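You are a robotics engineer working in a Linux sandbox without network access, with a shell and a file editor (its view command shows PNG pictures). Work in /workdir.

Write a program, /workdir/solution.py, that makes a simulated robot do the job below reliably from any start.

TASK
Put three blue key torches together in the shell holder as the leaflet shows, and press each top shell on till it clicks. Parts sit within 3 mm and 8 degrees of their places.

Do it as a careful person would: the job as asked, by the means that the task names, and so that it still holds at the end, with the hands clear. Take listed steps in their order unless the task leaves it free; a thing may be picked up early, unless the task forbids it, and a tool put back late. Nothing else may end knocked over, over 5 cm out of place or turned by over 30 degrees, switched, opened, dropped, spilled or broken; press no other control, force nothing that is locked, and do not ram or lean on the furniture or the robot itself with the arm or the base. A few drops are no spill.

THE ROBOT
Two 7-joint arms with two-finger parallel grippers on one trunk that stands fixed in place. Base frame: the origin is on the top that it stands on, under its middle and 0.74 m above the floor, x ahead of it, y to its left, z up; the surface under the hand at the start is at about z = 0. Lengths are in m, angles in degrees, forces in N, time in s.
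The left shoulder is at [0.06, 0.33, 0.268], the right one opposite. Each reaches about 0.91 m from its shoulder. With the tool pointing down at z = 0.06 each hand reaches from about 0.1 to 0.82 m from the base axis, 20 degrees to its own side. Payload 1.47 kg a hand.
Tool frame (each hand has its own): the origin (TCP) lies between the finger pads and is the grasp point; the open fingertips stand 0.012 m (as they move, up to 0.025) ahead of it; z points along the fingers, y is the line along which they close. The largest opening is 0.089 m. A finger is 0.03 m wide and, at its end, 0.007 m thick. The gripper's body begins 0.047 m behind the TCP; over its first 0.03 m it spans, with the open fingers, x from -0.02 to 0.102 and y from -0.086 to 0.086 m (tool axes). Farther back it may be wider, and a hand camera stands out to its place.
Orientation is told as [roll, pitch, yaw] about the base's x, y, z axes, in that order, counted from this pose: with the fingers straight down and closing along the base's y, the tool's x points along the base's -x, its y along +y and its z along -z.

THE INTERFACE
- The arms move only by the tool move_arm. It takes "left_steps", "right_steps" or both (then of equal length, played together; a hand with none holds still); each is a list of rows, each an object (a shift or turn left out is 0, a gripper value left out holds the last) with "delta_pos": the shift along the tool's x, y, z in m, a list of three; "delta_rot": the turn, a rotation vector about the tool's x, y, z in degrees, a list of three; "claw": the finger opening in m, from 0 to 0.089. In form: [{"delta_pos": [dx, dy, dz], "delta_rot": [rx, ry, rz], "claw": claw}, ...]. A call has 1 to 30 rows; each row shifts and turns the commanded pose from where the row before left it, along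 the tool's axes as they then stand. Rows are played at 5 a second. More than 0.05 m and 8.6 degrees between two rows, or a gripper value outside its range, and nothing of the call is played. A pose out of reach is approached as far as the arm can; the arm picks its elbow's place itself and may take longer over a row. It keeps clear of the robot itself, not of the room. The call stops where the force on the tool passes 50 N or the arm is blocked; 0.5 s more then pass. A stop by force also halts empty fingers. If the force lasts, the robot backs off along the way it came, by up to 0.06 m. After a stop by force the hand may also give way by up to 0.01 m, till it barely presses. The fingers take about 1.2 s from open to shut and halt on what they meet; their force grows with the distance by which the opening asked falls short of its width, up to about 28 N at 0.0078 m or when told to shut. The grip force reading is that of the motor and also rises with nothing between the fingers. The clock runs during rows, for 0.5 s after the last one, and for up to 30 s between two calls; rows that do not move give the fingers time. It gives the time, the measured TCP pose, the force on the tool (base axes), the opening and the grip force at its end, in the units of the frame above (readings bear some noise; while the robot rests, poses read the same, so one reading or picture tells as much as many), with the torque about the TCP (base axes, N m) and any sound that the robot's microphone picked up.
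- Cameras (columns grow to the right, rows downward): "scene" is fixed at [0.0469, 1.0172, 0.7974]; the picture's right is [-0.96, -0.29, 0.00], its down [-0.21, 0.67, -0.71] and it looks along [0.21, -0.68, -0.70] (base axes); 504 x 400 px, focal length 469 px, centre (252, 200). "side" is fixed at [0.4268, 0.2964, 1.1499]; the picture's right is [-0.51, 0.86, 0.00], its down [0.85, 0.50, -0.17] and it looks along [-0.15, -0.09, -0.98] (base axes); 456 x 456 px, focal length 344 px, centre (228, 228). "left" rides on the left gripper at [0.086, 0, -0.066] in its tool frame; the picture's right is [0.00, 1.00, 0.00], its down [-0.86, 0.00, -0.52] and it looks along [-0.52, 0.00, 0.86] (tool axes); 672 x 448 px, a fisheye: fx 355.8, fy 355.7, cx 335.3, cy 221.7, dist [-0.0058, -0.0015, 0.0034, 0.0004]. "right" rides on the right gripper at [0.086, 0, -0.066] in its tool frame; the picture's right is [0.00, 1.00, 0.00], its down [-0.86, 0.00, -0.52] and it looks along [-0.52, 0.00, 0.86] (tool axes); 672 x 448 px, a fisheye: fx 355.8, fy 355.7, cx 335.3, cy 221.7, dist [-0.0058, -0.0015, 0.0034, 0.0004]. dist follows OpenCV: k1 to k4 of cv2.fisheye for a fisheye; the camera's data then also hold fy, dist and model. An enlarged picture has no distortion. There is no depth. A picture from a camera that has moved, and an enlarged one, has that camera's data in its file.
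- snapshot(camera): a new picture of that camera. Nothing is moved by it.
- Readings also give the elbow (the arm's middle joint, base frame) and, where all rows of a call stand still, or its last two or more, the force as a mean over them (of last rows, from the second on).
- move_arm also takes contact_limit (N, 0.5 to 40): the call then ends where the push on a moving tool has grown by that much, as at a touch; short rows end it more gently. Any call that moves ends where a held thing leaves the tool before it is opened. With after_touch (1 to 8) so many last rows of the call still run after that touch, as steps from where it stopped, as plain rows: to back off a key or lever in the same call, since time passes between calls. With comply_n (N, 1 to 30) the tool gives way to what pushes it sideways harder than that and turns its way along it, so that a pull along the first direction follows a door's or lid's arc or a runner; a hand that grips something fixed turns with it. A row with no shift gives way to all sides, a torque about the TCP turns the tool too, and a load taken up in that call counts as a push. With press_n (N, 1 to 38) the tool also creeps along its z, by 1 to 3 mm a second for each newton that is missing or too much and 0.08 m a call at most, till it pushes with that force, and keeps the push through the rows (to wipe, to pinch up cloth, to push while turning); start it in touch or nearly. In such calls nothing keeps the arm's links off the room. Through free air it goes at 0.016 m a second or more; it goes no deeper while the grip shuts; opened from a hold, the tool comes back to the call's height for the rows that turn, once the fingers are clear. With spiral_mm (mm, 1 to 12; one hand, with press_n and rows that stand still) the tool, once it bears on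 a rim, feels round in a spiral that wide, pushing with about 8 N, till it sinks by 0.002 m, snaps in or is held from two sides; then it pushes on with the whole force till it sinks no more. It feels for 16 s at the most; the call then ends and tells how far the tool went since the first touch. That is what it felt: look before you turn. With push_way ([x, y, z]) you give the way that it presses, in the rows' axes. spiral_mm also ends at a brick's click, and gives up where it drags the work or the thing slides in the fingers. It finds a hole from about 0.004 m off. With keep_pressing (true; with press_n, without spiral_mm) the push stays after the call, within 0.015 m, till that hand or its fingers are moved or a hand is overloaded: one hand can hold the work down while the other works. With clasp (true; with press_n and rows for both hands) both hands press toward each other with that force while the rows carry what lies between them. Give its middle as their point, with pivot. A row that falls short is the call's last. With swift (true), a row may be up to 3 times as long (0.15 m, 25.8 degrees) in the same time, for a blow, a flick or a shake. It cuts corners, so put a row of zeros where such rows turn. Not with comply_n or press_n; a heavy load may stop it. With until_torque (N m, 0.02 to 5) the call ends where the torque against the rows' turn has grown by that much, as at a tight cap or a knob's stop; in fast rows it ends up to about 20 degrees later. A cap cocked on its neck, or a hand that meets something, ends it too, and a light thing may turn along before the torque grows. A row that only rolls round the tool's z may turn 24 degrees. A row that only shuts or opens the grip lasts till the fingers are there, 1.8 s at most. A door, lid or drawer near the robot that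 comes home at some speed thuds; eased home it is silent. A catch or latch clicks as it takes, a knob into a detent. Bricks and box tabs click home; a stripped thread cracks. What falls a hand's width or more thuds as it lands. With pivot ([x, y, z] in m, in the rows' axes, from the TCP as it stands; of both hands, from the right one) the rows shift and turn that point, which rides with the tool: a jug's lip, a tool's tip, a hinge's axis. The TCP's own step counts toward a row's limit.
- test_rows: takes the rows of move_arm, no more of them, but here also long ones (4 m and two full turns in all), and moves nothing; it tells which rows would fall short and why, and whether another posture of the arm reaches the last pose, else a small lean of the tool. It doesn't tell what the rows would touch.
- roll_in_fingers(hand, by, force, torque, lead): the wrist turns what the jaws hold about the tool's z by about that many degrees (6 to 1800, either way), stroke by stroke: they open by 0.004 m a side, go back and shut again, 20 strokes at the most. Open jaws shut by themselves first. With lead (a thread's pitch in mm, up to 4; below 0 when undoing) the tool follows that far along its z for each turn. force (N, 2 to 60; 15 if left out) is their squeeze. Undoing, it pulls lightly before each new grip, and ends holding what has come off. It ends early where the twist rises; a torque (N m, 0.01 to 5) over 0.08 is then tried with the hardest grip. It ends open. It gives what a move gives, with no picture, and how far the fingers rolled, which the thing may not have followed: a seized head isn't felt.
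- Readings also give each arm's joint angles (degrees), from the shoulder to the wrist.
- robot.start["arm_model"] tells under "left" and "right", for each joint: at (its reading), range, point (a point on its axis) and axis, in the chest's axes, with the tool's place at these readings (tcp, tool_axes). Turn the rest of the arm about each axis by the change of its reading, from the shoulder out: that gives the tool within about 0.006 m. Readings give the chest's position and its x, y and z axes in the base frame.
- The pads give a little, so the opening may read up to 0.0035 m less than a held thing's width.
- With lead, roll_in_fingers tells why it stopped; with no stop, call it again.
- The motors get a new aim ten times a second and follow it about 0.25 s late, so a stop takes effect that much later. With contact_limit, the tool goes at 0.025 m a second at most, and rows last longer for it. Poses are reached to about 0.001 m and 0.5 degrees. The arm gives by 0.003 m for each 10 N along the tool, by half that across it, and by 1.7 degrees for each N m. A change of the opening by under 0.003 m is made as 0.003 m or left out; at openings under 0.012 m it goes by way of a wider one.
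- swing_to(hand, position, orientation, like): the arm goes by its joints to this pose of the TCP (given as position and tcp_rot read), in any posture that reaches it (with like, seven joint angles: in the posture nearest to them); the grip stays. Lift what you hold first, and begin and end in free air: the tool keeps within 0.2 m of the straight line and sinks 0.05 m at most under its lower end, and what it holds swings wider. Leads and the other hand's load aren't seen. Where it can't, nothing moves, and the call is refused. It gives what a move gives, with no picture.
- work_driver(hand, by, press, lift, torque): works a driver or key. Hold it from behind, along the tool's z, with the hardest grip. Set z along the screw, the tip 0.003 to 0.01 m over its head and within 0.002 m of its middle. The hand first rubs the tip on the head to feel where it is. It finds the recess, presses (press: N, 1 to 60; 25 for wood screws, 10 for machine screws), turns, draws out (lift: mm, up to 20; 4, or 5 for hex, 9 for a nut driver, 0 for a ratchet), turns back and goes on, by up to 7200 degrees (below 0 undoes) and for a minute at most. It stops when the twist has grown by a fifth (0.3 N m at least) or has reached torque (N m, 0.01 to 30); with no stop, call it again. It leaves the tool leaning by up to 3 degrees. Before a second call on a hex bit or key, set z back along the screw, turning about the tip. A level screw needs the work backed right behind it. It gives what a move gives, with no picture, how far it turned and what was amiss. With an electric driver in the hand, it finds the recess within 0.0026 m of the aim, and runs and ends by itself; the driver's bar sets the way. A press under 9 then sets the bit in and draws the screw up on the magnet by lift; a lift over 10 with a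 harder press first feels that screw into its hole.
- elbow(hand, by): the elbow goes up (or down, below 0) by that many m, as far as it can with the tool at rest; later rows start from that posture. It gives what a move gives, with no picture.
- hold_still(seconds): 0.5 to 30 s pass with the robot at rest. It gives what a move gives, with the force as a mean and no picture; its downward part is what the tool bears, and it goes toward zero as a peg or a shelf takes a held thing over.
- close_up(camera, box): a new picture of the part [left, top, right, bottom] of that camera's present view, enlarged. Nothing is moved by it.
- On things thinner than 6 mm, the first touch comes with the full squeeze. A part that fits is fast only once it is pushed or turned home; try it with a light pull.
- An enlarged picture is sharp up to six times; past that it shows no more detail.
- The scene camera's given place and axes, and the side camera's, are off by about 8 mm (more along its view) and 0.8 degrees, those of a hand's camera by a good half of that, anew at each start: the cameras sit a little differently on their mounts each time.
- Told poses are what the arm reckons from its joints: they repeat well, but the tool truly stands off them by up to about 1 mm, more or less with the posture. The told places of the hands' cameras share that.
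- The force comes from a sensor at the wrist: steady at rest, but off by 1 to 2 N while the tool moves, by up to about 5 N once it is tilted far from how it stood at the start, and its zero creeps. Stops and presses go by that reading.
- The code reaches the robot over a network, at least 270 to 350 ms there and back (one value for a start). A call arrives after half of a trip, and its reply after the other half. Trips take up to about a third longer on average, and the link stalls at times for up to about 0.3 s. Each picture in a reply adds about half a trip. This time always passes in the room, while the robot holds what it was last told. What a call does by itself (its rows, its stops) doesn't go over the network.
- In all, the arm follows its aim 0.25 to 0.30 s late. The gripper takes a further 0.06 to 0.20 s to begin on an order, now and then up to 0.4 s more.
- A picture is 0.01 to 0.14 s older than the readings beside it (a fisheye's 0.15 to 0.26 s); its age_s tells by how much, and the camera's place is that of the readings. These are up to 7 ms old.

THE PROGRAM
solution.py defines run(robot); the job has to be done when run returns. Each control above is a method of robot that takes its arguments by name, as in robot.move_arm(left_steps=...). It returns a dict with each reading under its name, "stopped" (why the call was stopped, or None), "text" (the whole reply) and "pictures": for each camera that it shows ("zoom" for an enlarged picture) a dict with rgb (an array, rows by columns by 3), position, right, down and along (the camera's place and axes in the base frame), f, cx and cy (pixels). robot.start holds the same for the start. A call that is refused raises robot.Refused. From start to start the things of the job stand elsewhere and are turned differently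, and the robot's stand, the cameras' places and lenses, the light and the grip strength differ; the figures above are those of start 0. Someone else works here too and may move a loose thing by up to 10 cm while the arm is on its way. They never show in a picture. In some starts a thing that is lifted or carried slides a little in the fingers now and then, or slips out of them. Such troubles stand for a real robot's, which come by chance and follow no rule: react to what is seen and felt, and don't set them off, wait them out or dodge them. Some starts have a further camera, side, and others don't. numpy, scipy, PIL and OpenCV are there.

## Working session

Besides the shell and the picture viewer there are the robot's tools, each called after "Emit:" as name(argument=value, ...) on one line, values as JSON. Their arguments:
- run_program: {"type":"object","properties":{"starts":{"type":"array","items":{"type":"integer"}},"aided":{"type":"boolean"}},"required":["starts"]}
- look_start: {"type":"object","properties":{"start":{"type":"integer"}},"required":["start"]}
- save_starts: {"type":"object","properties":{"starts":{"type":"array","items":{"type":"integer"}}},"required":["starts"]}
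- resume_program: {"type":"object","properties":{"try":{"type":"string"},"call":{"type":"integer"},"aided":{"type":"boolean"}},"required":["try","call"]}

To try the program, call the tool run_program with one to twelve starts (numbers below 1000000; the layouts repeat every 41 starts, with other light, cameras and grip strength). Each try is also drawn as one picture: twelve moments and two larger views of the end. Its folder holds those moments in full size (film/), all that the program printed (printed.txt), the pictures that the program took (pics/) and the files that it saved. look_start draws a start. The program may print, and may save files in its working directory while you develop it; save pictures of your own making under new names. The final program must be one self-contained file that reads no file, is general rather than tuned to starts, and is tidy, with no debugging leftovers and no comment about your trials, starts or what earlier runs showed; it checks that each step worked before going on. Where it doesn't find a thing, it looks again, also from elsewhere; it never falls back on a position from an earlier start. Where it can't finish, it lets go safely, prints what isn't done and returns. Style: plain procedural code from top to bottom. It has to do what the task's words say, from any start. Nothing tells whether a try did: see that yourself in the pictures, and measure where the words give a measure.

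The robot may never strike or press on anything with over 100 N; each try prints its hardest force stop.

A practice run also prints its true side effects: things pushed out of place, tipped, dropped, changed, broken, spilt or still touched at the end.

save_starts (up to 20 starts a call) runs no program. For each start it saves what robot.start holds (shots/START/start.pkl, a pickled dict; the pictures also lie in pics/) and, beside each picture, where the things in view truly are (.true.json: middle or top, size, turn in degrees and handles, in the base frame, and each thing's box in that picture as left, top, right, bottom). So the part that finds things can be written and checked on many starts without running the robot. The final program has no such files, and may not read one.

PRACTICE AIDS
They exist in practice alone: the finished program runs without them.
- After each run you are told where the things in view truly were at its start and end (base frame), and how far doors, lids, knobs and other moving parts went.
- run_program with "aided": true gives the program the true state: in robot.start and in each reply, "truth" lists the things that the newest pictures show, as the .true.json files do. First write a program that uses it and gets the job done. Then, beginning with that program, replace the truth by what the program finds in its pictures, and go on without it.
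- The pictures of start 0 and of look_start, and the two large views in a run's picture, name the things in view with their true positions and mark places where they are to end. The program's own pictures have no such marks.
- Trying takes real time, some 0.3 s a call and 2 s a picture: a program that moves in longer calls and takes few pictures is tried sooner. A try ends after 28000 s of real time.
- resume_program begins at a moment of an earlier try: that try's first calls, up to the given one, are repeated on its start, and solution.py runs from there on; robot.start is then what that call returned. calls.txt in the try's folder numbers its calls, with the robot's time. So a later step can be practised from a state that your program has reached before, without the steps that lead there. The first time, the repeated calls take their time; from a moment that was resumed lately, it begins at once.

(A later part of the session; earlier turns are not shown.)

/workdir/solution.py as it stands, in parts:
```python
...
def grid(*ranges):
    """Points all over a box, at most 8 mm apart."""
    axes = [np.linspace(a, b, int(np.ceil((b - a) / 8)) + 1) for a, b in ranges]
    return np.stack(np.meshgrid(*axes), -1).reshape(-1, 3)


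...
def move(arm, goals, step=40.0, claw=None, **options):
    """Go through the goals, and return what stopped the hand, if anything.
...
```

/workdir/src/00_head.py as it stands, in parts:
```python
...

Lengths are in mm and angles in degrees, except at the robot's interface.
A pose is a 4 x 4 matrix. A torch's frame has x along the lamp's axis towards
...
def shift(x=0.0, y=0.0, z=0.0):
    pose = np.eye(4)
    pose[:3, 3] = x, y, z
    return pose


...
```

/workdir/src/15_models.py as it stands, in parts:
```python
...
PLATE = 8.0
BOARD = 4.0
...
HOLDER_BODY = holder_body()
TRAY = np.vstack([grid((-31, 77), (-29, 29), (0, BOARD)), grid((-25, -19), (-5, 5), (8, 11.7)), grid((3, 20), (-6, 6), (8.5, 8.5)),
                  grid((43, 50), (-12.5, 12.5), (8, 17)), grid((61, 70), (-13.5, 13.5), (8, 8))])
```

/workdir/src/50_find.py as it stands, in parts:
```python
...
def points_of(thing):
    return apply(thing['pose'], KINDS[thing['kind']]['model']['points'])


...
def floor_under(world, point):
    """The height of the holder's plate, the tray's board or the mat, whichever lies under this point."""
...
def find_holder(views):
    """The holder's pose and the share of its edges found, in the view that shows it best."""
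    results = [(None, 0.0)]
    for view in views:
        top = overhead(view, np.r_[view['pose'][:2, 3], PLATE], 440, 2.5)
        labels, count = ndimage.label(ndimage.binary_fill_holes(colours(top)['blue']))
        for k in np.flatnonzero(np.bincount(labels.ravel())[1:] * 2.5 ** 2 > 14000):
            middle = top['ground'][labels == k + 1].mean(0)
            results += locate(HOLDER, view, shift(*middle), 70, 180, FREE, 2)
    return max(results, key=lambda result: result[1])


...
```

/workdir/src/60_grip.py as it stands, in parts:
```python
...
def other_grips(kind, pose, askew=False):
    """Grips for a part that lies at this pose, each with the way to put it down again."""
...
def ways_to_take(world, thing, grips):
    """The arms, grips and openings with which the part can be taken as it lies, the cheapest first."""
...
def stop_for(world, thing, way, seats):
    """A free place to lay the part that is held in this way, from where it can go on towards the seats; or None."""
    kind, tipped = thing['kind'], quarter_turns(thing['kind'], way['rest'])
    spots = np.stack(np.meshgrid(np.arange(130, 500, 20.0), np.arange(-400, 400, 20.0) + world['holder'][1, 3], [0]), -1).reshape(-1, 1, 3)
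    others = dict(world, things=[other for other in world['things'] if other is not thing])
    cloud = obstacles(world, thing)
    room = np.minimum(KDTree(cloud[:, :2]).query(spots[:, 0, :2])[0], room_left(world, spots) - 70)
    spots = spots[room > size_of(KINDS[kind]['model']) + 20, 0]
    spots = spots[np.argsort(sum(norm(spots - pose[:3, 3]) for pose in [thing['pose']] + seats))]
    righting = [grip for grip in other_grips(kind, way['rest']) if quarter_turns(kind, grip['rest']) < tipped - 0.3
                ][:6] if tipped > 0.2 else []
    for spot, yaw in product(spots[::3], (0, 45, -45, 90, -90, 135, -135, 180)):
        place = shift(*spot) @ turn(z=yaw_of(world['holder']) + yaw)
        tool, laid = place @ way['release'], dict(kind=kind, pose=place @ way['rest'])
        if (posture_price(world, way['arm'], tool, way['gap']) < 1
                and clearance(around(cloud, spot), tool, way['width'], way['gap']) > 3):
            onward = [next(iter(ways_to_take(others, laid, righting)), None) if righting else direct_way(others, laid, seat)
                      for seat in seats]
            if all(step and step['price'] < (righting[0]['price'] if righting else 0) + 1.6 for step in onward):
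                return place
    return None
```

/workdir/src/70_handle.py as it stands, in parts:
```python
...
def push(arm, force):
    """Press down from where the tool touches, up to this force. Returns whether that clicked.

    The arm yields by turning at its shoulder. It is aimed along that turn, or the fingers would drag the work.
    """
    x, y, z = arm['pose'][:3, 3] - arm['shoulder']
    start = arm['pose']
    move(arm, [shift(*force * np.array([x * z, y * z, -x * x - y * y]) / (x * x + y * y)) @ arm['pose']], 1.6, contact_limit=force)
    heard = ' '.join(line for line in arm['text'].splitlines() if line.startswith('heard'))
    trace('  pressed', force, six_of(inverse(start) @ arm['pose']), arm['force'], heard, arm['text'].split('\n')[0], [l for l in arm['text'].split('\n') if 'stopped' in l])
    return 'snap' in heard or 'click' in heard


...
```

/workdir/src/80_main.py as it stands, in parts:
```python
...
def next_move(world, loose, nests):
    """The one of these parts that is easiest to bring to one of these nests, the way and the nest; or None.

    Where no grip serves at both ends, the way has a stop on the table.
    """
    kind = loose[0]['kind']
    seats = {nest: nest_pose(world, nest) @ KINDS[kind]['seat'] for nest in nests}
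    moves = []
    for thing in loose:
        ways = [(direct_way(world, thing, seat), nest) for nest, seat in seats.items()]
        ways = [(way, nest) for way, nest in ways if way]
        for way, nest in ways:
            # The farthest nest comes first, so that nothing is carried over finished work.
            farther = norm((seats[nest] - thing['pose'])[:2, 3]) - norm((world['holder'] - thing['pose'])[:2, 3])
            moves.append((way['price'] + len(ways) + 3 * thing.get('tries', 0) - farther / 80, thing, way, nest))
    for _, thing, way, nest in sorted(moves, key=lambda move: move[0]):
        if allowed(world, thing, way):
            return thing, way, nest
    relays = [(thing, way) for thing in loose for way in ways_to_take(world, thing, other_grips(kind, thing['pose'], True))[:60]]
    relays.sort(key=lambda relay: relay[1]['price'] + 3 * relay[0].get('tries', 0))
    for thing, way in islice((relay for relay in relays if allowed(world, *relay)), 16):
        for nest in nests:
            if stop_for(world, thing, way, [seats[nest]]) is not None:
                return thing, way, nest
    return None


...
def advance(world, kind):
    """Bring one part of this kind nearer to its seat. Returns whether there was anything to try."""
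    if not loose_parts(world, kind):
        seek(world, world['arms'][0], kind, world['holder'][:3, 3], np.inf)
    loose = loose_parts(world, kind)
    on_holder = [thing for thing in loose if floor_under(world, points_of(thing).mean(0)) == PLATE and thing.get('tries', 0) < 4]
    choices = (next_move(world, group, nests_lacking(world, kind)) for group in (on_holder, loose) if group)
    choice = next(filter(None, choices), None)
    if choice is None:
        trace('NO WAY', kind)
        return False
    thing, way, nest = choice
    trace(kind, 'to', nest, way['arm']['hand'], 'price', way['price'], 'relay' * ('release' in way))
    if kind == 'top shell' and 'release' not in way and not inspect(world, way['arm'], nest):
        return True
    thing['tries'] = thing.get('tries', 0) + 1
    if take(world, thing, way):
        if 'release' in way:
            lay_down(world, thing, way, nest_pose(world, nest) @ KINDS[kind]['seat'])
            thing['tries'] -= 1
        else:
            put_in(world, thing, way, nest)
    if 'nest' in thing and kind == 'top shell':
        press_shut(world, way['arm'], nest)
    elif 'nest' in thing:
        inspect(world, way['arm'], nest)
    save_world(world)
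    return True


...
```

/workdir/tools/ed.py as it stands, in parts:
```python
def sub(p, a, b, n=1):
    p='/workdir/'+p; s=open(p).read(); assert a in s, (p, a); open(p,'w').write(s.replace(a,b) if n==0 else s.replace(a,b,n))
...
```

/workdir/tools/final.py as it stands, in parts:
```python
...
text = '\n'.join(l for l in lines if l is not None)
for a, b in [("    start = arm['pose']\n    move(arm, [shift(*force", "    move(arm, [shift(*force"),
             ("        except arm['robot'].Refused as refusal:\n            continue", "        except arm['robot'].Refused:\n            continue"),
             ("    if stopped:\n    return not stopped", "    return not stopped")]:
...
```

```bash
cd /workdir; python - <<'E'
exec(open('tools/ed.py').read())
sub('src/50_find.py',"labels, count = ndimage.label(ndimage.binary_fill_holes","labels, _ = ndimage.label(ndimage.binary_fill_holes")
sub('src/15_models.py',"""TRAY = np.vstack([grid((-31, 77), (-29, 29), (0, BOARD)), grid((-25, -19), (-5, 5), (8, 11.7)), grid((3, 20), (-6, 6), (8.5, 8.5)),
                  grid((43, 50), (-12.5, 12.5), (8, 17)), grid((61, 70), (-13.5, 13.5), (8, 8))])""",
"""TRAY = np.vstack([grid((-31, 77), (-29, 29), (0, BOARD)), grid((-25, -19), (-5, 5), (8, 11.7)),
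                  grid((3, 20), (-6, 6), (8.5, 8.5)), grid((43, 50), (-12.5, 12.5), (8, 17)),
                  grid((61, 70), (-13.5, 13.5), (8, 8))])""")
sub('src/60_grip.py',"""    spots = np.stack(np.meshgrid(np.arange(130, 500, 20.0), np.arange(-400, 400, 20.0) + world['holder'][1, 3], [0]), -1).reshape(-1, 1, 3)
""","""    xs, ys = np.arange(130, 500, 20.0), np.arange(-400, 400, 20.0) + world['holder'][1, 3]
    spots = np.stack(np.meshgrid(xs, ys, [0]), -1).reshape(-1, 1, 3)
""")
sub('src/70_handle.py',"""    move(arm, [shift(*force * np.array([x * z, y * z, -x * x - y * y]) / (x * x + y * y)) @ arm['pose']], 1.6, contact_limit=force)
""","""    along = np.array([x * z, y * z, -x * x - y * y]) / (x * x + y * y)
    move(arm, [shift(*force * along) @ arm['pose']], 1.6, contact_limit=force)
""")
sub('src/80_main.py',"""    relays = [(thing, way) for thing in loose for way in ways_to_take(world, thing, other_grips(kind, thing['pose'], True))[:60]]
""","""    relays = [(thing, way) for thing in loose
              for way in ways_to_take(world, thing, other_grips(kind, thing['pose'], True))[:60]]
""")
sub('src/80_main.py',"""    on_holder = [thing for thing in loose if floor_under(world, points_of(thing).mean(0)) == PLATE and thing.get('tries', 0) < 4]
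""","""    on_holder = [thing for thing in loose
                 if floor_under(world, points_of(thing).mean(0)) == PLATE and thing.get('tries', 0) < 4]
""")
sub('src/00_head.py',"""Lengths are in mm""","""The hand cameras are calibrated on the holder, and every part is found by
fitting its mesh to enlarged pictures. The parts go in kind after kind, in the
leaflet's order; each is measured in the fingers, lowered by touch and looked
at in its seat. A part that is lost or sits wrongly is found and put in again.

Lengths are in mm""")
sub('tools/final.py',"""("    start = arm['pose']\\n    move(arm, [shift(*force", "    move(arm, [shift(*force")""","""("    start = arm['pose']\\n    along =", "    along =")""")
E
python tools/final.py; sed -n 1,22p solution.py; grep -n "#" solution.py | grep -v "# -----" | cut -c1-150; cp solution.py /tmp/final_v1.py; md5sum solution.py
```

```text
unused globals ['run']
unused in search {'score'}
1928 lines; longest [124, 125, 126, 126, 126, 126, 127, 128]
"""Assemble three key torches in the shell holder.

The hand cameras are calibrated on the holder, and every part is found by
fitting its mesh to enlarged pictures. The parts go in kind after kind, in the
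leaflet's order; each is measured in the fingers, lowered by touch and looked
at in its seat. A part that is lost or sits wrongly is found and put in again.

Lengths are in mm and angles in degrees, except at the robot's interface.
A pose is a 4 x 4 matrix. A torch's frame has x along the lamp's axis towards
the mouth, y towards the finger hole, and z = 0 under its bottom shell.
"""
from functools import lru_cache
from itertools import islice, product

import cv2
import numpy as np
from scipy import ndimage
from scipy.optimize import least_squares
from scipy.spatial import KDTree
from scipy.spatial.transform import Rotation

# ------------------------------------------------------------------ poses
162:# Sections of a shell: x, its two sides at the rim and its depth, before its side and back are cut flat.
268:# For each kind of part, in the leaflet's order: its mesh, its colours, its place in the torch, the directions
269:# that can point down as it rests (the usual one first), and the turns that leave its shape as it is.
698:# How far the table is free to either side of the holder; other work is stored beyond.
700:# The places of the arms' feet and of the camera's post, and their radii at some heights.
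703:# The least and the greatest radius of the wrist, and the least height, on one way round after another.
788:        # A wrist at the end of its range is freed by rolling back.
898:# Where the hand stands to look over the table: the wrist's radius, its bearing outward and the tool's pitch.
1253:# Where the fingertips' middle is on a part, the tool's yaws, and the part's width there. With these
1254:# grips the fingers keep clear of the torch as the part is put in; the first yaw gives the better view.
1263:# Grips that only serve to lay a part down anew: a point between the pads, the part's axis along which
1264:# they close, its width there and a price.
1273:# A grip that begins askew turns the part as the fingers close. So many degrees of that add 1 to the price:
1274:# the reflector's thin rim tends to turn the wrong way, and the ring's loop is round.
1276:# Upright with the middle of the pads or an end of them, or leaning with their lower corner: lean, offset, price.
1344:                    # Only the very corner of a leaning finger gets as low as the loop.
1357:                    # A part that is narrower askew would turn the wrong way.
1529:        # So near to what the part lies on, the height is felt.
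1606:# For each kind of part: how far over its seat it meets the first thing that could stop it, how low in
1607:# the torch the fingertips can go, how far it may drop into its seat, and how far it may sit off the pads' place.
1611:# Where to aim beside the seat, along and across the part, in one try after another.
1829:            # The farthest nest comes first, so that nothing is carried over finished work.
23524907ca2c518ba8f96b42cd78a4a4  solution.py
```

Emit:
run_program(starts=[31,32,33,34,35,36,37,38,39,40])

```text
start 31: the program ran to its end; ended at 1342 s after 650 calls; force stops 0; side effects: none; picture: runs/092_start31/film.png
truly, at the start (base frame, m): bottom shell middle [0.177, 0.01, 0.01], turned -48.0 degrees; cell module middle [0.159, 0.111, 0.009], turned 122.0 degrees; lamp reflector middle [0.26, -0.302, 0.012], turned -117.0 degrees; large button middle [0.191, 0.343, 0.004], turned -83.0 degrees; swivel ring middle [0.218, -0.122, 0.013], turned 0.0 degrees; bottom shell middle [0.322, 0.406, 0.01], turned 42.0 degrees; cell module middle [0.513, 0.381, 0.009], turned -21.0 degrees; lamp reflector middle [0.323, -0.334, 0.012], turned -12.0 degrees; large button middle [0.122, 0.177, 0.004], turned 48.0 degrees; swivel ring middle [0.218, -0.178, 0.013], turned 0.0 degrees; bottom shell middle [0.122, 0.459, 0.01], turned -130.0 degrees; cell module middle [0.52, 0.515, 0.009], turned 19.0 degrees; lamp reflector middle [0.52, -0.233, 0.011], turned 73.0 degrees; large button middle [0.241, 0.224, 0.004], turned -175.0 degrees; swivel ring middle [0.219, -0.234, 0.013], turned 0.0 degrees; top shell middle [0.463, -0.087, 0.008], turned -115.0 degrees
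truly, at the end (base frame, m): bottom shell middle [0.384, 0.154, 0.018], turned 0.0 degrees; cell module middle [0.376, -0.013, 0.024], turned 1.0 degrees; lamp reflector middle [0.415, 0.151, 0.024], turned 0.0 degrees; large button middle [0.391, 0.086, 0.024], turned -36.0 degrees; swivel ring middle [0.324, 0.071, 0.024], turned 1.0 degrees; bottom shell middle [0.384, -0.007, 0.018], turned 1.0 degrees; cell module middle [0.377, 0.067, 0.024], turned 1.0 degrees; lamp reflector middle [0.415, 0.071, 0.024], turned 2.0 degrees; large button middle [0.391, 0.167, 0.024], turned 140.0 degrees; swivel ring middle [0.323, 0.152, 0.024], turned -1.0 degrees; bottom shell middle [0.384, 0.073, 0.018], turned 1.0 degrees; cell module middle [0.376, 0.148, 0.024], turned 1.0 degrees; lamp reflector middle [0.415, -0.01, 0.024], turned 1.0 degrees; swivel ring middle [0.323, -0.01, 0.024], turned 1.0 degrees; top shell middle [0.384, -0.007, 0.032], turned 1.0 degrees; top shell middle [0.384, 0.073, 0.032], turned 1.0 degrees

start 32: the program ran to its end; ended at 1644 s after 755 calls; force stops 0; side effects: none; picture: runs/092_start32/film.png
truly, at the start (base frame, m): bottom shell middle [0.158, 0.226, 0.01], turned -155.0 degrees; cell module middle [0.264, 0.235, 0.009], turned -102.0 degrees; lamp reflector middle [0.211, -0.065, 0.012], turned 58.0 degrees; large button middle [0.464, 0.001, 0.004], turned 126.0 degrees; swivel ring middle [0.228, -0.228, 0.013], turned 24.0 degrees; bottom shell middle [0.343, 0.257, 0.01], turned -134.0 degrees; cell module middle [0.198, 0.394, 0.009], turned -2.0 degrees; lamp reflector middle [0.628, -0.169, 0.012], turned -45.0 degrees; large button middle [0.243, 0.119, 0.004], turned 177.0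 degrees; swivel ring middle [0.25, -0.279, 0.013], turned 24.0 degrees; bottom shell middle [0.351, 0.44, 0.01], turned -148.0 degrees; cell module middle [0.177, 0.087, 0.009], turned 16.0 degrees; lamp reflector middle [0.101, -0.011, 0.012], turned 62.0 degrees; large button middle [0.249, 0.059, 0.004], turned -124.0 degrees; swivel ring middle [0.273, -0.33, 0.013], turned 24.0 degrees; top shell middle [0.453, -0.155, 0.008], turned 91.0 degrees
truly, at the end (base frame, m): bottom shell middle [0.385, 0.102, 0.018], turned 1.0 degrees; cell module middle [0.377, 0.097, 0.024], turned 1.0 degrees; lamp reflector middle [0.415, 0.1, 0.024], turned 1.0 degrees; large button middle [0.393, 0.035, 0.024], turned -38.0 degrees; swivel ring middle [0.324, -0.06, 0.024], turned 1.0 degrees; bottom shell middle [0.385, -0.058, 0.018], turned 1.0 degrees; cell module middle [0.378, 0.017, 0.024], turned 2.0 degrees; large button middle [0.393, -0.045, 0.024], turned -38.0 degrees; swivel ring middle [0.325, 0.1, 0.024], turned 1.0 degrees; bottom shell middle [0.385, 0.023, 0.018], turned 1.0 degrees; cell module middle [0.377, -0.064, 0.024], turned 1.0 degrees; lamp reflector middle [0.416, 0.02, 0.024], turned 1.0 degrees; large button middle [0.392, 0.115, 0.024], turned -38.0 degrees; swivel ring middle [0.324, 0.021, 0.024], turned 0.0 degrees; top shell middle [0.385, 0.023, 0.032], turned 1.0 degrees; top shell middle [0.385, 0.102, 0.032], turned 1.0 degrees

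start 33: the program ran to its end; ended at 3402 s after 1165 calls; force stops 0; side effects: none; picture: runs/092_start33/film.png
truly, at the start (base frame, m): bottom shell middle [0.139, 0.168, 0.01], turned 106.0 degrees; cell module middle [0.217, 0.081, 0.009], turned 77.0 degrees; lamp reflector middle [0.263, -0.311, 0.011], turned -41.0 degrees; large button middle [0.566, 0.46, 0.004], turned -69.0 degrees; swivel ring middle [0.289, -0.056, 0.013], turned -9.0 degrees; bottom shell middle [0.37, 0.335, 0.01], turned 33.0 degrees; cell module middle [0.543, 0.548, 0.009], turned 134.0 degrees; lamp reflector middle [0.361, -0.123, 0.013], turned 32.0 degrees; large button middle [0.203, 0.149, 0.004], turned -120.0 degrees; swivel ring middle [0.28, -0.111, 0.013], turned -9.0 degrees; bottom shell middle [0.357, 0.427, 0.01], turned -174.0 degrees; cell module middle [0.29, 0.314, 0.009], turned -83.0 degrees; lamp reflector middle [0.139, 0.03, 0.012], turned -90.0 degrees; large button middle [0.239, 0.188, 0.004], turned -130.0 degrees; swivel ring middle [0.272, -0.166, 0.013], turned -9.0 degrees; top shell middle [0.375, -0.263, 0.008], turned 22.0 degrees
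truly, at the end (base frame, m): bottom shell middle [0.383, 0.204, 0.018], turned 1.0 degrees; cell module middle [0.376, 0.198, 0.024], turned 1.0 degrees; lamp reflector middle [0.415, 0.201, 0.024], turned 1.0 degrees; large button middle [0.391, 0.137, 0.024], turned -39.0 degrees; swivel ring middle [0.289, -0.056, 0.013], turned -9.0 degrees; bottom shell middle [0.385, 0.042, 0.018], turned 1.0 degrees; cell module middle [0.377, 0.036, 0.024], turned 0.0 degrees; lamp reflector middle [0.361, -0.123, 0.013], turned 32.0 degrees; large button middle [0.391, 0.217, 0.024], turned -37.0 degrees; swivel ring middle [0.323, 0.121, 0.024], turned 5.0 degrees; bottom shell middle [0.383, 0.124, 0.018], turned 1.0 degrees; cell module middle [0.376, 0.118, 0.024], turned 1.0 degrees; lamp reflector middle [0.414, 0.121, 0.024], turned 0.0 degrees; large button middle [0.403, 0.145, 0.014], turned -58.0 degrees; swivel ring middle [0.323, 0.201, 0.024], turned 1.0 degrees; top shell middle [0.383, 0.204, 0.032], turned 0.0 degrees
Not done: torch 1 lacks its reflector, button, swivel ring, top shell.

start 34: the program ran to its end; ended at 1192 s after 562 calls; force stops 0; side effects: none; picture: runs/092_start34/film.png
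truly, at the start (base frame, m): bottom shell middle [0.365, 0.649, 0.01], turned -10.0 degrees; cell module middle [0.146, 0.27, 0.009], turned 176.0 degrees; lamp reflector middle [0.216, 0.165, 0.012], turned 74.0 degrees; large button middle [0.456, 0.485, 0.004], turned 54.0 degrees; swivel ring middle [0.198, 0.087, 0.013], turned -21.0 degrees; bottom shell middle [0.347, 0.468, 0.01], turned -16.0 degrees; cell module middle [0.218, 0.366, 0.009], turned -174.0 degrees; lamp reflector middle [0.473, 0.162, 0.012], turned -31.0 degrees; large button middle [0.461, 0.439, 0.004], turned -166.0 degrees; swivel ring middle [0.178, 0.034, 0.013], turned -21.0 degrees; bottom shell middle [0.108, 0.581, 0.01], turned 149.0 degrees; cell module middle [0.248, 0.422, 0.009], turned 64.0 degrees; lamp reflector middle [0.217, -0.114, 0.011], turned -118.0 degrees; large button middle [0.427, 0.716, 0.004], turned 114.0 degrees; swivel ring middle [0.159, -0.018, 0.013], turned -21.0 degrees; top shell middle [0.469, 0.251, 0.008], turned 100.0 degrees
truly, at the end (base frame, m): bottom shell middle [0.384, 0.193, 0.018], turned 0.0 degrees; cell module middle [0.376, 0.347, 0.024], turned 1.0 degrees; lamp reflector middle [0.415, 0.269, 0.024], turned 1.0 degrees; large button middle [0.393, 0.285, 0.024], turned -39.0 degrees; swivel ring middle [0.323, 0.35, 0.024], turned 0.0 degrees; bottom shell middle [0.385, 0.272, 0.018], turned 1.0 degrees; cell module middle [0.378, 0.266, 0.024], turned 1.0 degrees; lamp reflector middle [0.414, 0.19, 0.024], turned 1.0 degrees; large button middle [0.392, 0.365, 0.024], turned -38.0 degrees; swivel ring middle [0.324, 0.27, 0.024], turned 1.0 degrees; bottom shell middle [0.384, 0.353, 0.018], turned 1.0 degrees; cell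 module middle [0.376, 0.188, 0.024], turned 1.0 degrees; lamp reflector middle [0.415, 0.35, 0.024], turned 0.0 degrees; swivel ring middle [0.323, 0.191, 0.024], turned 4.0 degrees; top shell middle [0.469, 0.251, 0.008], turned 100.0 degrees; top shell middle [0.384, 0.193, 0.032], turned 0.0 degrees
Not done: torch 2 lacks its top shell.

start 35: the program ran to its end; ended at 1287 s after 597 calls; force stops 0; side effects: none; picture: runs/092_start35/film.png
truly, at the start (base frame, m): bottom shell middle [0.481, 0.461, 0.01], turned 11.0 degrees; cell module middle [0.271, 0.303, 0.009], turned 3.0 degrees; lamp reflector middle [0.215, 0.051, 0.012], turned 121.0 degrees; large button middle [0.483, 0.378, 0.004], turned 92.0 degrees; swivel ring middle [0.268, -0.129, 0.013], turned 0.0 degrees; bottom shell middle [0.33, 0.486, 0.01], turned -21.0 degrees; cell module middle [0.421, 0.309, 0.009], turned 178.0 degrees; lamp reflector middle [0.458, -0.098, 0.012], turned -126.0 degrees; large button middle [0.171, 0.339, 0.004], turned -145.0 degrees; swivel ring middle [0.268, -0.185, 0.013], turned 0.0 degrees; bottom shell middle [0.113, 0.193, 0.01], turned -73.0 degrees; cell module middle [0.291, 0.365, 0.009], turned -56.0 degrees; lamp reflector middle [0.433, -0.17, 0.012], turned 27.0 degrees; large button middle [0.342, 0.339, 0.004], turned 21.0 degrees; swivel ring middle [0.268, -0.241, 0.013], turned 0.0 degrees; top shell middle [0.19, -0.001, 0.008], turned -174.0 degrees
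truly, at the end (base frame, m): bottom shell middle [0.385, 0.072, 0.018], turned 1.0 degrees; cell module middle [0.375, 0.148, 0.024], turned 0.0 degrees; lamp reflector middle [0.416, -0.01, 0.024], turned 0.0 degrees; large button middle [0.392, 0.086, 0.024], turned -39.0 degrees; swivel ring middle [0.324, -0.01, 0.024], turned 0.0 degrees; bottom shell middle [0.385, -0.008, 0.018], turned 1.0 degrees; cell module middle [0.377, -0.013, 0.024], turned 2.0 degrees; lamp reflector middle [0.415, 0.07, 0.024], turned 0.0 degrees; large button middle [0.391, 0.166, 0.024], turned -38.0 degrees; swivel ring middle [0.325, 0.07, 0.024], turned 0.0 degrees; bottom shell middle [0.383, 0.154, 0.018], turned 0.0 degrees; cell module middle [0.377, 0.067, 0.024], turned 0.0 degrees; lamp reflector middle [0.414, 0.151, 0.024], turned 0.0 degrees; large button middle [0.392, 0.005, 0.024], turned -38.0 degrees; swivel ring middle [0.322, 0.151, 0.024], turned 1.0 degrees; top shell middle [0.383, 0.154, 0.032], turned 0.0 degrees

start 36: the program ran to its end; ended at 1200 s after 548 calls; force stops 0; side effects: none; picture: runs/092_start36/film.png
truly, at the start (base frame, m): bottom shell middle [0.133, 0.444, 0.01], turned -105.0 degrees; cell module middle [0.141, 0.133, 0.009], turned -157.0 degrees; lamp reflector middle [0.243, -0.222, 0.012], turned -148.0 degrees; large button middle [0.193, 0.223, 0.004], turned 81.0 degrees; swivel ring middle [0.326, -0.126, 0.013], turned -2.0 degrees; bottom shell middle [0.363, 0.279, 0.01], turned -31.0 degrees; cell module middle [0.212, 0.08, 0.009], turned -42.0 degrees; lamp reflector middle [0.194, -0.071, 0.012], turned -55.0 degrees; large button middle [0.256, 0.01, 0.004], turned -19.0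 degrees; swivel ring middle [0.323, -0.182, 0.013], turned -2.0 degrees; bottom shell middle [0.281, 0.4, 0.01], turned 16.0 degrees; cell module middle [0.561, 0.418, 0.009], turned -32.0 degrees; lamp reflector middle [0.497, -0.176, 0.012], turned 173.0 degrees; large button middle [0.445, 0.313, 0.004], turned -103.0 degrees; swivel ring middle [0.321, -0.238, 0.013], turned -2.0 degrees; top shell middle [0.466, -0.092, 0.008], turned -126.0 degrees
truly, at the end (base frame, m): bottom shell middle [0.384, 0.153, 0.018], turned 0.0 degrees; large button middle [0.392, 0.086, 0.024], turned -38.0 degrees; swivel ring middle [0.324, -0.011, 0.024], turned 1.0 degrees; bottom shell middle [0.385, -0.008, 0.018], turned 1.0 degrees; cell module middle [0.377, 0.148, 0.024], turned 0.0 degrees; large button middle [0.392, 0.167, 0.024], turned -38.0 degrees; swivel ring middle [0.323, 0.071, 0.024], turned 1.0 degrees; bottom shell middle [0.385, 0.073, 0.018], turned 0.0 degrees; cell module middle [0.378, -0.014, 0.024], turned 2.0 degrees; lamp reflector middle [0.416, -0.011, 0.024], turned 2.0 degrees; large button middle [0.393, 0.005, 0.024], turned -40.0 degrees; swivel ring middle [0.323, 0.152, 0.024], turned 1.0 degrees; top shell middle [0.385, -0.008, 0.032], turned 1.0 degrees; top shell middle [0.384, 0.153, 0.032], turned 0.0 degrees; top shell middle [0.385, 0.073, 0.032], turned 0.0 degrees

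start 37: the program ran to its end; ended at 1250 s after 584 calls; force stops 0; side effects: none; picture: runs/092_start37/film.png
truly, at the start (base frame, m): bottom shell middle [0.485, 0.388, 0.01], turned -83.0 degrees; cell module middle [0.483, 0.277, 0.009], turned -80.0 degrees; lamp reflector middle [0.169, 0.177, 0.012], turned -69.0 degrees; large button middle [0.329, 0.378, 0.004], turned 168.0 degrees; swivel ring middle [0.268, -0.079, 0.013], turned 0.0 degrees; bottom shell middle [0.181, 0.438, 0.01], turned -168.0 degrees; cell module middle [0.305, 0.316, 0.009], turned -12.0 degrees; lamp reflector middle [0.177, -0.193, 0.011], turned 80.0 degrees; large button middle [0.199, 0.078, 0.004], turned 111.0 degrees; swivel ring middle [0.268, -0.135, 0.013], turned 0.0 degrees; bottom shell middle [0.612, 0.473, 0.01], turned -111.0 degrees; cell module middle [0.382, 0.525, 0.009], turned 60.0 degrees; lamp reflector middle [0.091, 0.056, 0.012], turned -35.0 degrees; large button middle [0.431, 0.394, 0.004], turned 177.0 degrees; swivel ring middle [0.268, -0.191, 0.013], turned 0.0 degrees; top shell middle [0.564, -0.172, 0.008], turned 159.0 degrees
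truly, at the end (base frame, m): bottom shell middle [0.385, 0.043, 0.018], turned 0.0 degrees; cell module middle [0.377, 0.117, 0.024], turned 1.0 degrees; lamp reflector middle [0.416, 0.04, 0.024], turned 0.0 degrees; large button middle [0.393, 0.056, 0.024], turned -37.0 degrees; swivel ring middle [0.325, 0.042, 0.024], turned 0.0 degrees; bottom shell middle [0.385, 0.203, 0.018], turned 0.0 degrees; cell module middle [0.377, 0.197, 0.024], turned 0.0 degrees; lamp reflector middle [0.416, 0.2, 0.024], turned -1.0 degrees; large button middle [0.392, 0.216, 0.024], turned -39.0 degrees; swivel ring middle [0.325, 0.12, 0.024], turned 1.0 degrees; bottom shell middle [0.385, 0.123, 0.018], turned 1.0 degrees; cell module middle [0.377, 0.038, 0.024], turned 1.0 degrees; lamp reflector middle [0.415, 0.12, 0.024], turned 1.0 degrees; large button middle [0.393, 0.136, 0.024], turned -40.0 degrees; swivel ring middle [0.323, 0.203, 0.024], turned 0.0 degrees; top shell middle [0.385, 0.043, 0.032], turned 0.0 degrees

start 38: the program ran to its end; ended at 1273 s after 574 calls; force stops 0; side effects: none; picture: runs/092_start38/film.png
truly, at the start (base frame, m): bottom shell middle [0.316, 0.267, 0.01], turned 87.0 degrees; cell module middle [0.543, 0.348, 0.009], turned -161.0 degrees; lamp reflector middle [0.185, -0.015, 0.012], turned -35.0 degrees; large button middle [0.201, -0.142, 0.004], turned -166.0 degrees; swivel ring middle [0.275, -0.222, 0.013], turned -24.0 degrees; bottom shell middle [0.466, 0.25, 0.01], turned -83.0 degrees; cell module middle [0.203, 0.26, 0.009], turned 105.0 degrees; lamp reflector middle [0.471, -0.343, 0.012], turned 35.0 degrees; large button middle [0.234, -0.031, 0.004], turned -91.0 degrees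; swivel ring middle [0.252, -0.273, 0.013], turned -24.0 degrees; bottom shell middle [0.467, 0.414, 0.01], turned -63.0 degrees; cell module middle [0.277, 0.149, 0.009], turned -173.0 degrees; lamp reflector middle [0.484, -0.114, 0.012], turned -66.0 degrees; large button middle [0.242, 0.044, 0.004], turned -5.0 degrees; swivel ring middle [0.23, -0.324, 0.013], turned -24.0 degrees; top shell middle [0.441, -0.223, 0.008], turned 173.0 degrees
truly, at the end (base frame, m): bottom shell middle [0.385, -0.108, 0.018], turned 1.0 degrees; cell module middle [0.377, -0.114, 0.024], turned 2.0 degrees; lamp reflector middle [0.416, -0.11, 0.024], turned 0.0 degrees; large button middle [0.393, 0.065, 0.024], turned -39.0 degrees; swivel ring middle [0.325, 0.05, 0.024], turned -1.0 degrees; bottom shell middle [0.385, 0.052, 0.018], turned 1.0 degrees; cell module middle [0.378, 0.046, 0.024], turned 0.0 degrees; lamp reflector middle [0.416, -0.03, 0.024], turned 1.0 degrees; large button middle [0.392, -0.014, 0.024], turned -38.0 degrees; swivel ring middle [0.325, -0.03, 0.024], turned 1.0 degrees; bottom shell middle [0.385, -0.027, 0.018], turned 1.0 degrees; cell module middle [0.377, -0.033, 0.024], turned 1.0 degrees; lamp reflector middle [0.416, 0.05, 0.024], turned 1.0 degrees; swivel ring middle [0.324, -0.11, 0.024], turned -2.0 degrees; top shell middle [0.385, -0.108, 0.032], turned 1.0 degrees; top shell middle [0.385, 0.052, 0.032], turned 1.0 degrees

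start 39: the program ran to its end; ended at 1770 s after 782 calls; force stops 0; side effects: none; picture: runs/092_start39/film.png
truly, at the start (base frame, m): bottom shell middle [0.165, 0.17, 0.01], turned -88.0 degrees; cell module middle [0.438, 0.273, 0.009], turned 42.0 degrees; lamp reflector middle [0.229, 0.122, 0.012], turned 178.0 degrees; large button middle [0.232, 0.065, 0.004], turned -30.0 degrees; swivel ring middle [0.198, -0.271, 0.013], turned 19.0 degrees; bottom shell middle [0.359, 0.371, 0.01], turned -98.0 degrees; cell module middle [0.203, 0.355, 0.009], turned -93.0 degrees; lamp reflector middle [0.503, -0.021, 0.012], turned -159.0 degrees; large button middle [0.163, 0.342, 0.004], turned 57.0 degrees; swivel ring middle [0.217, -0.324, 0.013], turned 19.0 degrees; bottom shell middle [0.325, 0.253, 0.01], turned -130.0 degrees; cell module middle [0.513, 0.384, 0.009], turned 67.0 degrees; lamp reflector middle [0.262, -0.052, 0.012], turned 177.0 degrees; large button middle [0.213, 0.199, 0.004], turned 62.0 degrees; swivel ring middle [0.235, -0.377, 0.013], turned 19.0 degrees; top shell middle [0.475, -0.15, 0.008], turned -88.0 degrees
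truly, at the end (base frame, m): bottom shell middle [0.385, 0.053, 0.018], turned 1.0 degrees; cell module middle [0.377, -0.113, 0.024], turned 1.0 degrees; lamp reflector middle [0.415, -0.11, 0.024], turned 1.0 degrees; swivel ring middle [0.325, -0.029, 0.024], turned -1.0 degrees; bottom shell middle [0.385, -0.107, 0.018], turned 0.0 degrees; cell module middle [0.377, 0.048, 0.024], turned 1.0 degrees; lamp reflector middle [0.416, -0.031, 0.024], turned 1.0 degrees; large button middle [0.393, 0.066, 0.024], turned -39.0 degrees; swivel ring middle [0.323, -0.109, 0.024], turned 0.0 degrees; bottom shell middle [0.385, -0.028, 0.018], turned 0.0 degrees; cell module middle [0.377, -0.033, 0.024], turned 0.0 degrees; lamp reflector middle [0.415, 0.05, 0.024], turned 2.0 degrees; large button middle [0.393, -0.015, 0.024], turned -37.0 degrees; swivel ring middle [0.324, 0.051, 0.024], turned 1.0 degrees; top shell middle [0.385, -0.028, 0.032], turned 0.0 degrees; top shell middle [0.385, -0.107, 0.032], turned 0.0 degrees

start 40: the program ran to its end; ended at 1263 s after 582 calls; force stops 0; side effects: none; picture: runs/092_start40/film.png
truly, at the start (base frame, m): bottom shell middle [0.385, 0.335, 0.01], turned -22.0 degrees; cell module middle [0.237, 0.107, 0.009], turned 100.0 degrees; lamp reflector middle [0.465, 0.093, 0.012], turned -6.0 degrees; large button middle [0.117, 0.143, 0.004], turned 126.0 degrees; swivel ring middle [0.264, -0.016, 0.013], turned -5.0 degrees; bottom shell middle [0.349, 0.444, 0.01], turned -75.0 degrees; cell module middle [0.434, 0.463, 0.009], turned -47.0 degrees; lamp reflector middle [0.254, 0.182, 0.011], turned -165.0 degrees; large button middle [0.17, 0.369, 0.004], turned -39.0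 degrees; swivel ring middle [0.26, -0.072, 0.013], turned -5.0 degrees; bottom shell middle [0.316, 0.551, 0.01], turned -150.0 degrees; cell module middle [0.218, 0.346, 0.009], turned 108.0 degrees; lamp reflector middle [0.185, -0.022, 0.012], turned -111.0 degrees; large button middle [0.136, 0.503, 0.004], turned 86.0 degrees; swivel ring middle [0.255, -0.127, 0.013], turned -5.0 degrees; top shell middle [0.413, -0.064, 0.008], turned -171.0 degrees
truly, at the end (base frame, m): bottom shell middle [0.384, 0.173, 0.018], turned 1.0 degrees; cell module middle [0.377, 0.248, 0.024], turned 1.0 degrees; lamp reflector middle [0.415, 0.17, 0.024], turned 2.0 degrees; large button middle [0.392, 0.267, 0.024], turned -40.0 degrees; swivel ring middle [0.323, 0.171, 0.024], turned 1.0 degrees; bottom shell middle [0.385, 0.092, 0.018], turned 1.0 degrees; cell module middle [0.377, 0.086, 0.024], turned 1.0 degrees; lamp reflector middle [0.415, 0.089, 0.024], turned 1.0 degrees; large button middle [0.392, 0.186, 0.024], turned -39.0 degrees; swivel ring middle [0.324, 0.09, 0.024], turned 1.0 degrees; bottom shell middle [0.384, 0.254, 0.018], turned 0.0 degrees; cell module middle [0.376, 0.167, 0.024], turned 0.0 degrees; lamp reflector middle [0.415, 0.25, 0.024], turned 0.0 degrees; large button middle [0.393, 0.105, 0.024], turned -39.0 degrees; swivel ring middle [0.323, 0.253, 0.024], turned -1.0 degrees; top shell middle [0.384, 0.173, 0.032], turned 1.0 degrees
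```

```bash
cd /workdir; ls; ls src tools dev; wc -l src/*; cat src/00_head*
```

```text
__pycache__
dev
pics
runs
shots
solution.py
src
src_bak_2015
start0
tools
v
dev:
btn.py
cand.py
cover.py
drop.py
fingers.py
first.py
log.py
one.py
posture.py
probe.py
probe2.py
reach.py
regrip.py
steps.py
stock.py
survey.py
topviews.py

src:
00_head.py
10_mesh.py
15_models.py
20_fit.py
30_motion.py
40_look.py
45_room.py
50_find.py
60_grip.py
70_handle.py
80_main.py

tools:
base.py
brief.sh
build.sh
cal0.py
cal0r.py
cal1.py
drops.py
drops.sh
ed.py
ends.py
final.py
fit_finger.py
fit_holder.py
fit_refl.py
fit_shell.py
fit_small.py
fit_top.py
fit_top2.py
geo.py
he0_left.npy
he0_right.npy
heldset.py
montage.py
odd.sh
outline.pkl
outline.py
plan.py
see.py
shell_T.pkl
shell_p.npy
show.sh
stats.py
t1.py
t2.py
t3.py
top_p.pkl
top_p2.pkl
vis.py
ways.py
why.py
zm.py
   67 src/00_head.py
   84 src/10_mesh.py
  141 src/15_models.py
  215 src/20_fit.py
  109 src/30_motion.py
   75 src/40_look.py
  203 src/45_room.py
  371 src/50_find.py
  216 src/60_grip.py
  368 src/70_handle.py
  123 src/80_main.py
 1972 total
"""Assemble three key torches in the shell holder.

The hand cameras are calibrated on the holder, and every part is found by
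fitting its mesh to enlarged pictures. The parts go in kind after kind, in the
leaflet's order; each is measured in the fingers, lowered by touch and looked
at in its seat. A part that is lost or sits wrongly is found and put in again.

Lengths are in mm and angles in degrees, except at the robot's interface.
A pose is a 4 x 4 matrix. A torch's frame has x along the lamp's axis towards
the mouth, y towards the finger hole, and z = 0 under its bottom shell.
"""
from functools import lru_cache
from itertools import islice, product

import cv2
import numpy as np
from scipy import ndimage
from scipy.optimize import least_squares
from scipy.spatial import KDTree
from scipy.spatial.transform import Rotation

# ------------------------------------------------------------------ poses


def shift(x=0.0, y=0.0, z=0.0):
    pose = np.eye(4)
    pose[:3, 3] = x, y, z
    return pose


def turn(x=0.0, y=0.0, z=0.0):
    """The pose that turns by this rotation vector."""
    pose = np.eye(4)
    pose[:3, :3] = cv2.Rodrigues(np.radians([x, y, z], dtype=float))[0]
    return pose


def pose_from(six):
    return shift(*six[:3]) @ turn(*six[3:6])


def six_of(pose):
    return np.r_[pose[:3, 3], Rotation.from_matrix(pose[:3, :3]).as_rotvec(degrees=True)]


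def inverse(pose):
    return np.linalg.inv(pose)


def apply(pose, points):
    return np.asarray(points, float) @ pose[:3, :3].T + pose[:3, 3]


def yaw_of(pose):
    return np.degrees(np.arctan2(pose[1, 0], pose[0, 0]))


def norm(vectors):
    return np.linalg.norm(vectors, axis=-1)


def gap_between(a, b):
    """Distance and angle between two poses."""
    six = six_of(inverse(a) @ b)
    return norm(six[:3]), norm(six[3:])
```

```bash
cd /workdir; ls runs | tail -15; ls runs/092*33*/ 2>/dev/null | head; cat tools/build.sh; cat dev/first.py; cat dev/log.py
```

```text
091_start26
091_start27
091_start28
091_start29
091_start30
092_start31
092_start32
092_start33
092_start34
092_start35
092_start36
092_start37
092_start38
092_start39
092_start40
calls.txt
film
film.png
pics
printed.txt
solution.py
#!/bin/bash
# build.sh [-r run_dir call] [dev files...]
cd /workdir
R=""
if [ "$1" = "-r" ]; then R="$2"; C="$3"; shift 3; fi
cat src/[0-8]*.py "$@" > solution.py
if [ -n "$R" ]; then
  F=runs/$R/world_$C.pkl; [ -f $F ] || F=runs/$R/world.pkl
  printf "\nRESUME_CALL = $C\nRESUME_WORLD = '%s'\n" "$(base64 -w0 $F)" >> solution.py
fi
python -m py_compile solution.py && wc -l solution.py

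_run = run
def run(robot):
    try:
        if 'RESUME_CALL' in globals():
            world = resumed(robot)
            assemble(world)
            finish(world)
        else:
            _run(Counted(robot))
    except TimeoutError:
        print('DEV TIME LIMIT')

import pickle, time, base64
np.set_printoptions(suppress=True, linewidth=200, precision=2)
LOG = open('log.txt', 'w')
SHOTS = []
CALLS = [0]
BEGUN = []
LIMIT = [3600]
TRUTH = [None]
def trace(*a):
    LOG.write(' '.join(str(round(float(x), 2)) if isinstance(x, (float, np.floating)) else str(x).replace('np.float64', '') for x in a) + '\n'); LOG.flush()
log = trace
_view_from = view_from
def view_from(arm, picture):
    view = _view_from(arm, picture)
    SHOTS.append(dict(hand=arm['hand'], pose=arm['pose'], eye=arm['eye'], gap=arm['gap'], f=picture['f'], position=np.array(picture['position']), truth=TRUTH[0]))
    pickle.dump(SHOTS, open('meta.pkl', 'wb'))
    LOG.write('[%d] ' % (len(SHOTS) - 1))
    return view
class Counted:
    def __init__(self, robot): self.robot = robot; self.start = robot.start; self.Refused = robot.Refused
    def __getattr__(self, name):
        def call(**k):
            CALLS[0] += 1
            if BEGUN and time.time() - BEGUN[0] > LIMIT[0]: raise TimeoutError
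            reply = getattr(self.robot, name)(**k)
            if not BEGUN: BEGUN.append(time.time())
            if isinstance(reply, dict) and reply.get('truth'): TRUTH[0] = reply['truth']
            return reply
        return call
def save_world(world, name=None):
    strip = lambda a: {k: v for k, v in a.items() if k != 'robot'}
    pickle.dump(dict(world, arms=[strip(a) for a in world['arms']]), open(name or 'world_%d.pkl' % CALLS[0], 'wb'))
    if not name: trace('=== saved at call', CALLS[0], 'cpu', time.process_time())
def resumed(robot):
    CALLS[0] = RESUME_CALL
    world = pickle.loads(base64.b64decode(RESUME_WORLD))
    world.setdefault('wall', world['holder'][0, 3] + 363)
    robot = Counted(robot)
    for arm in world['arms']: arm['robot'] = robot
    return world

_note = note
def note(arm, reply):
    stopped = _note(arm, reply)
    extra = [l[:150] for l in arm['text'].split('\n') if any(w in l for w in ('reach', 'short', 'clear', 'blocked', 'spiral', 'felt', 'sank'))]
    if VERBOSE[0] and (stopped or extra) and not (stopped and 'as much as was asked' in stopped and not extra): trace('      >>', stopped, extra)
    return stopped
VERBOSE = [True]
```

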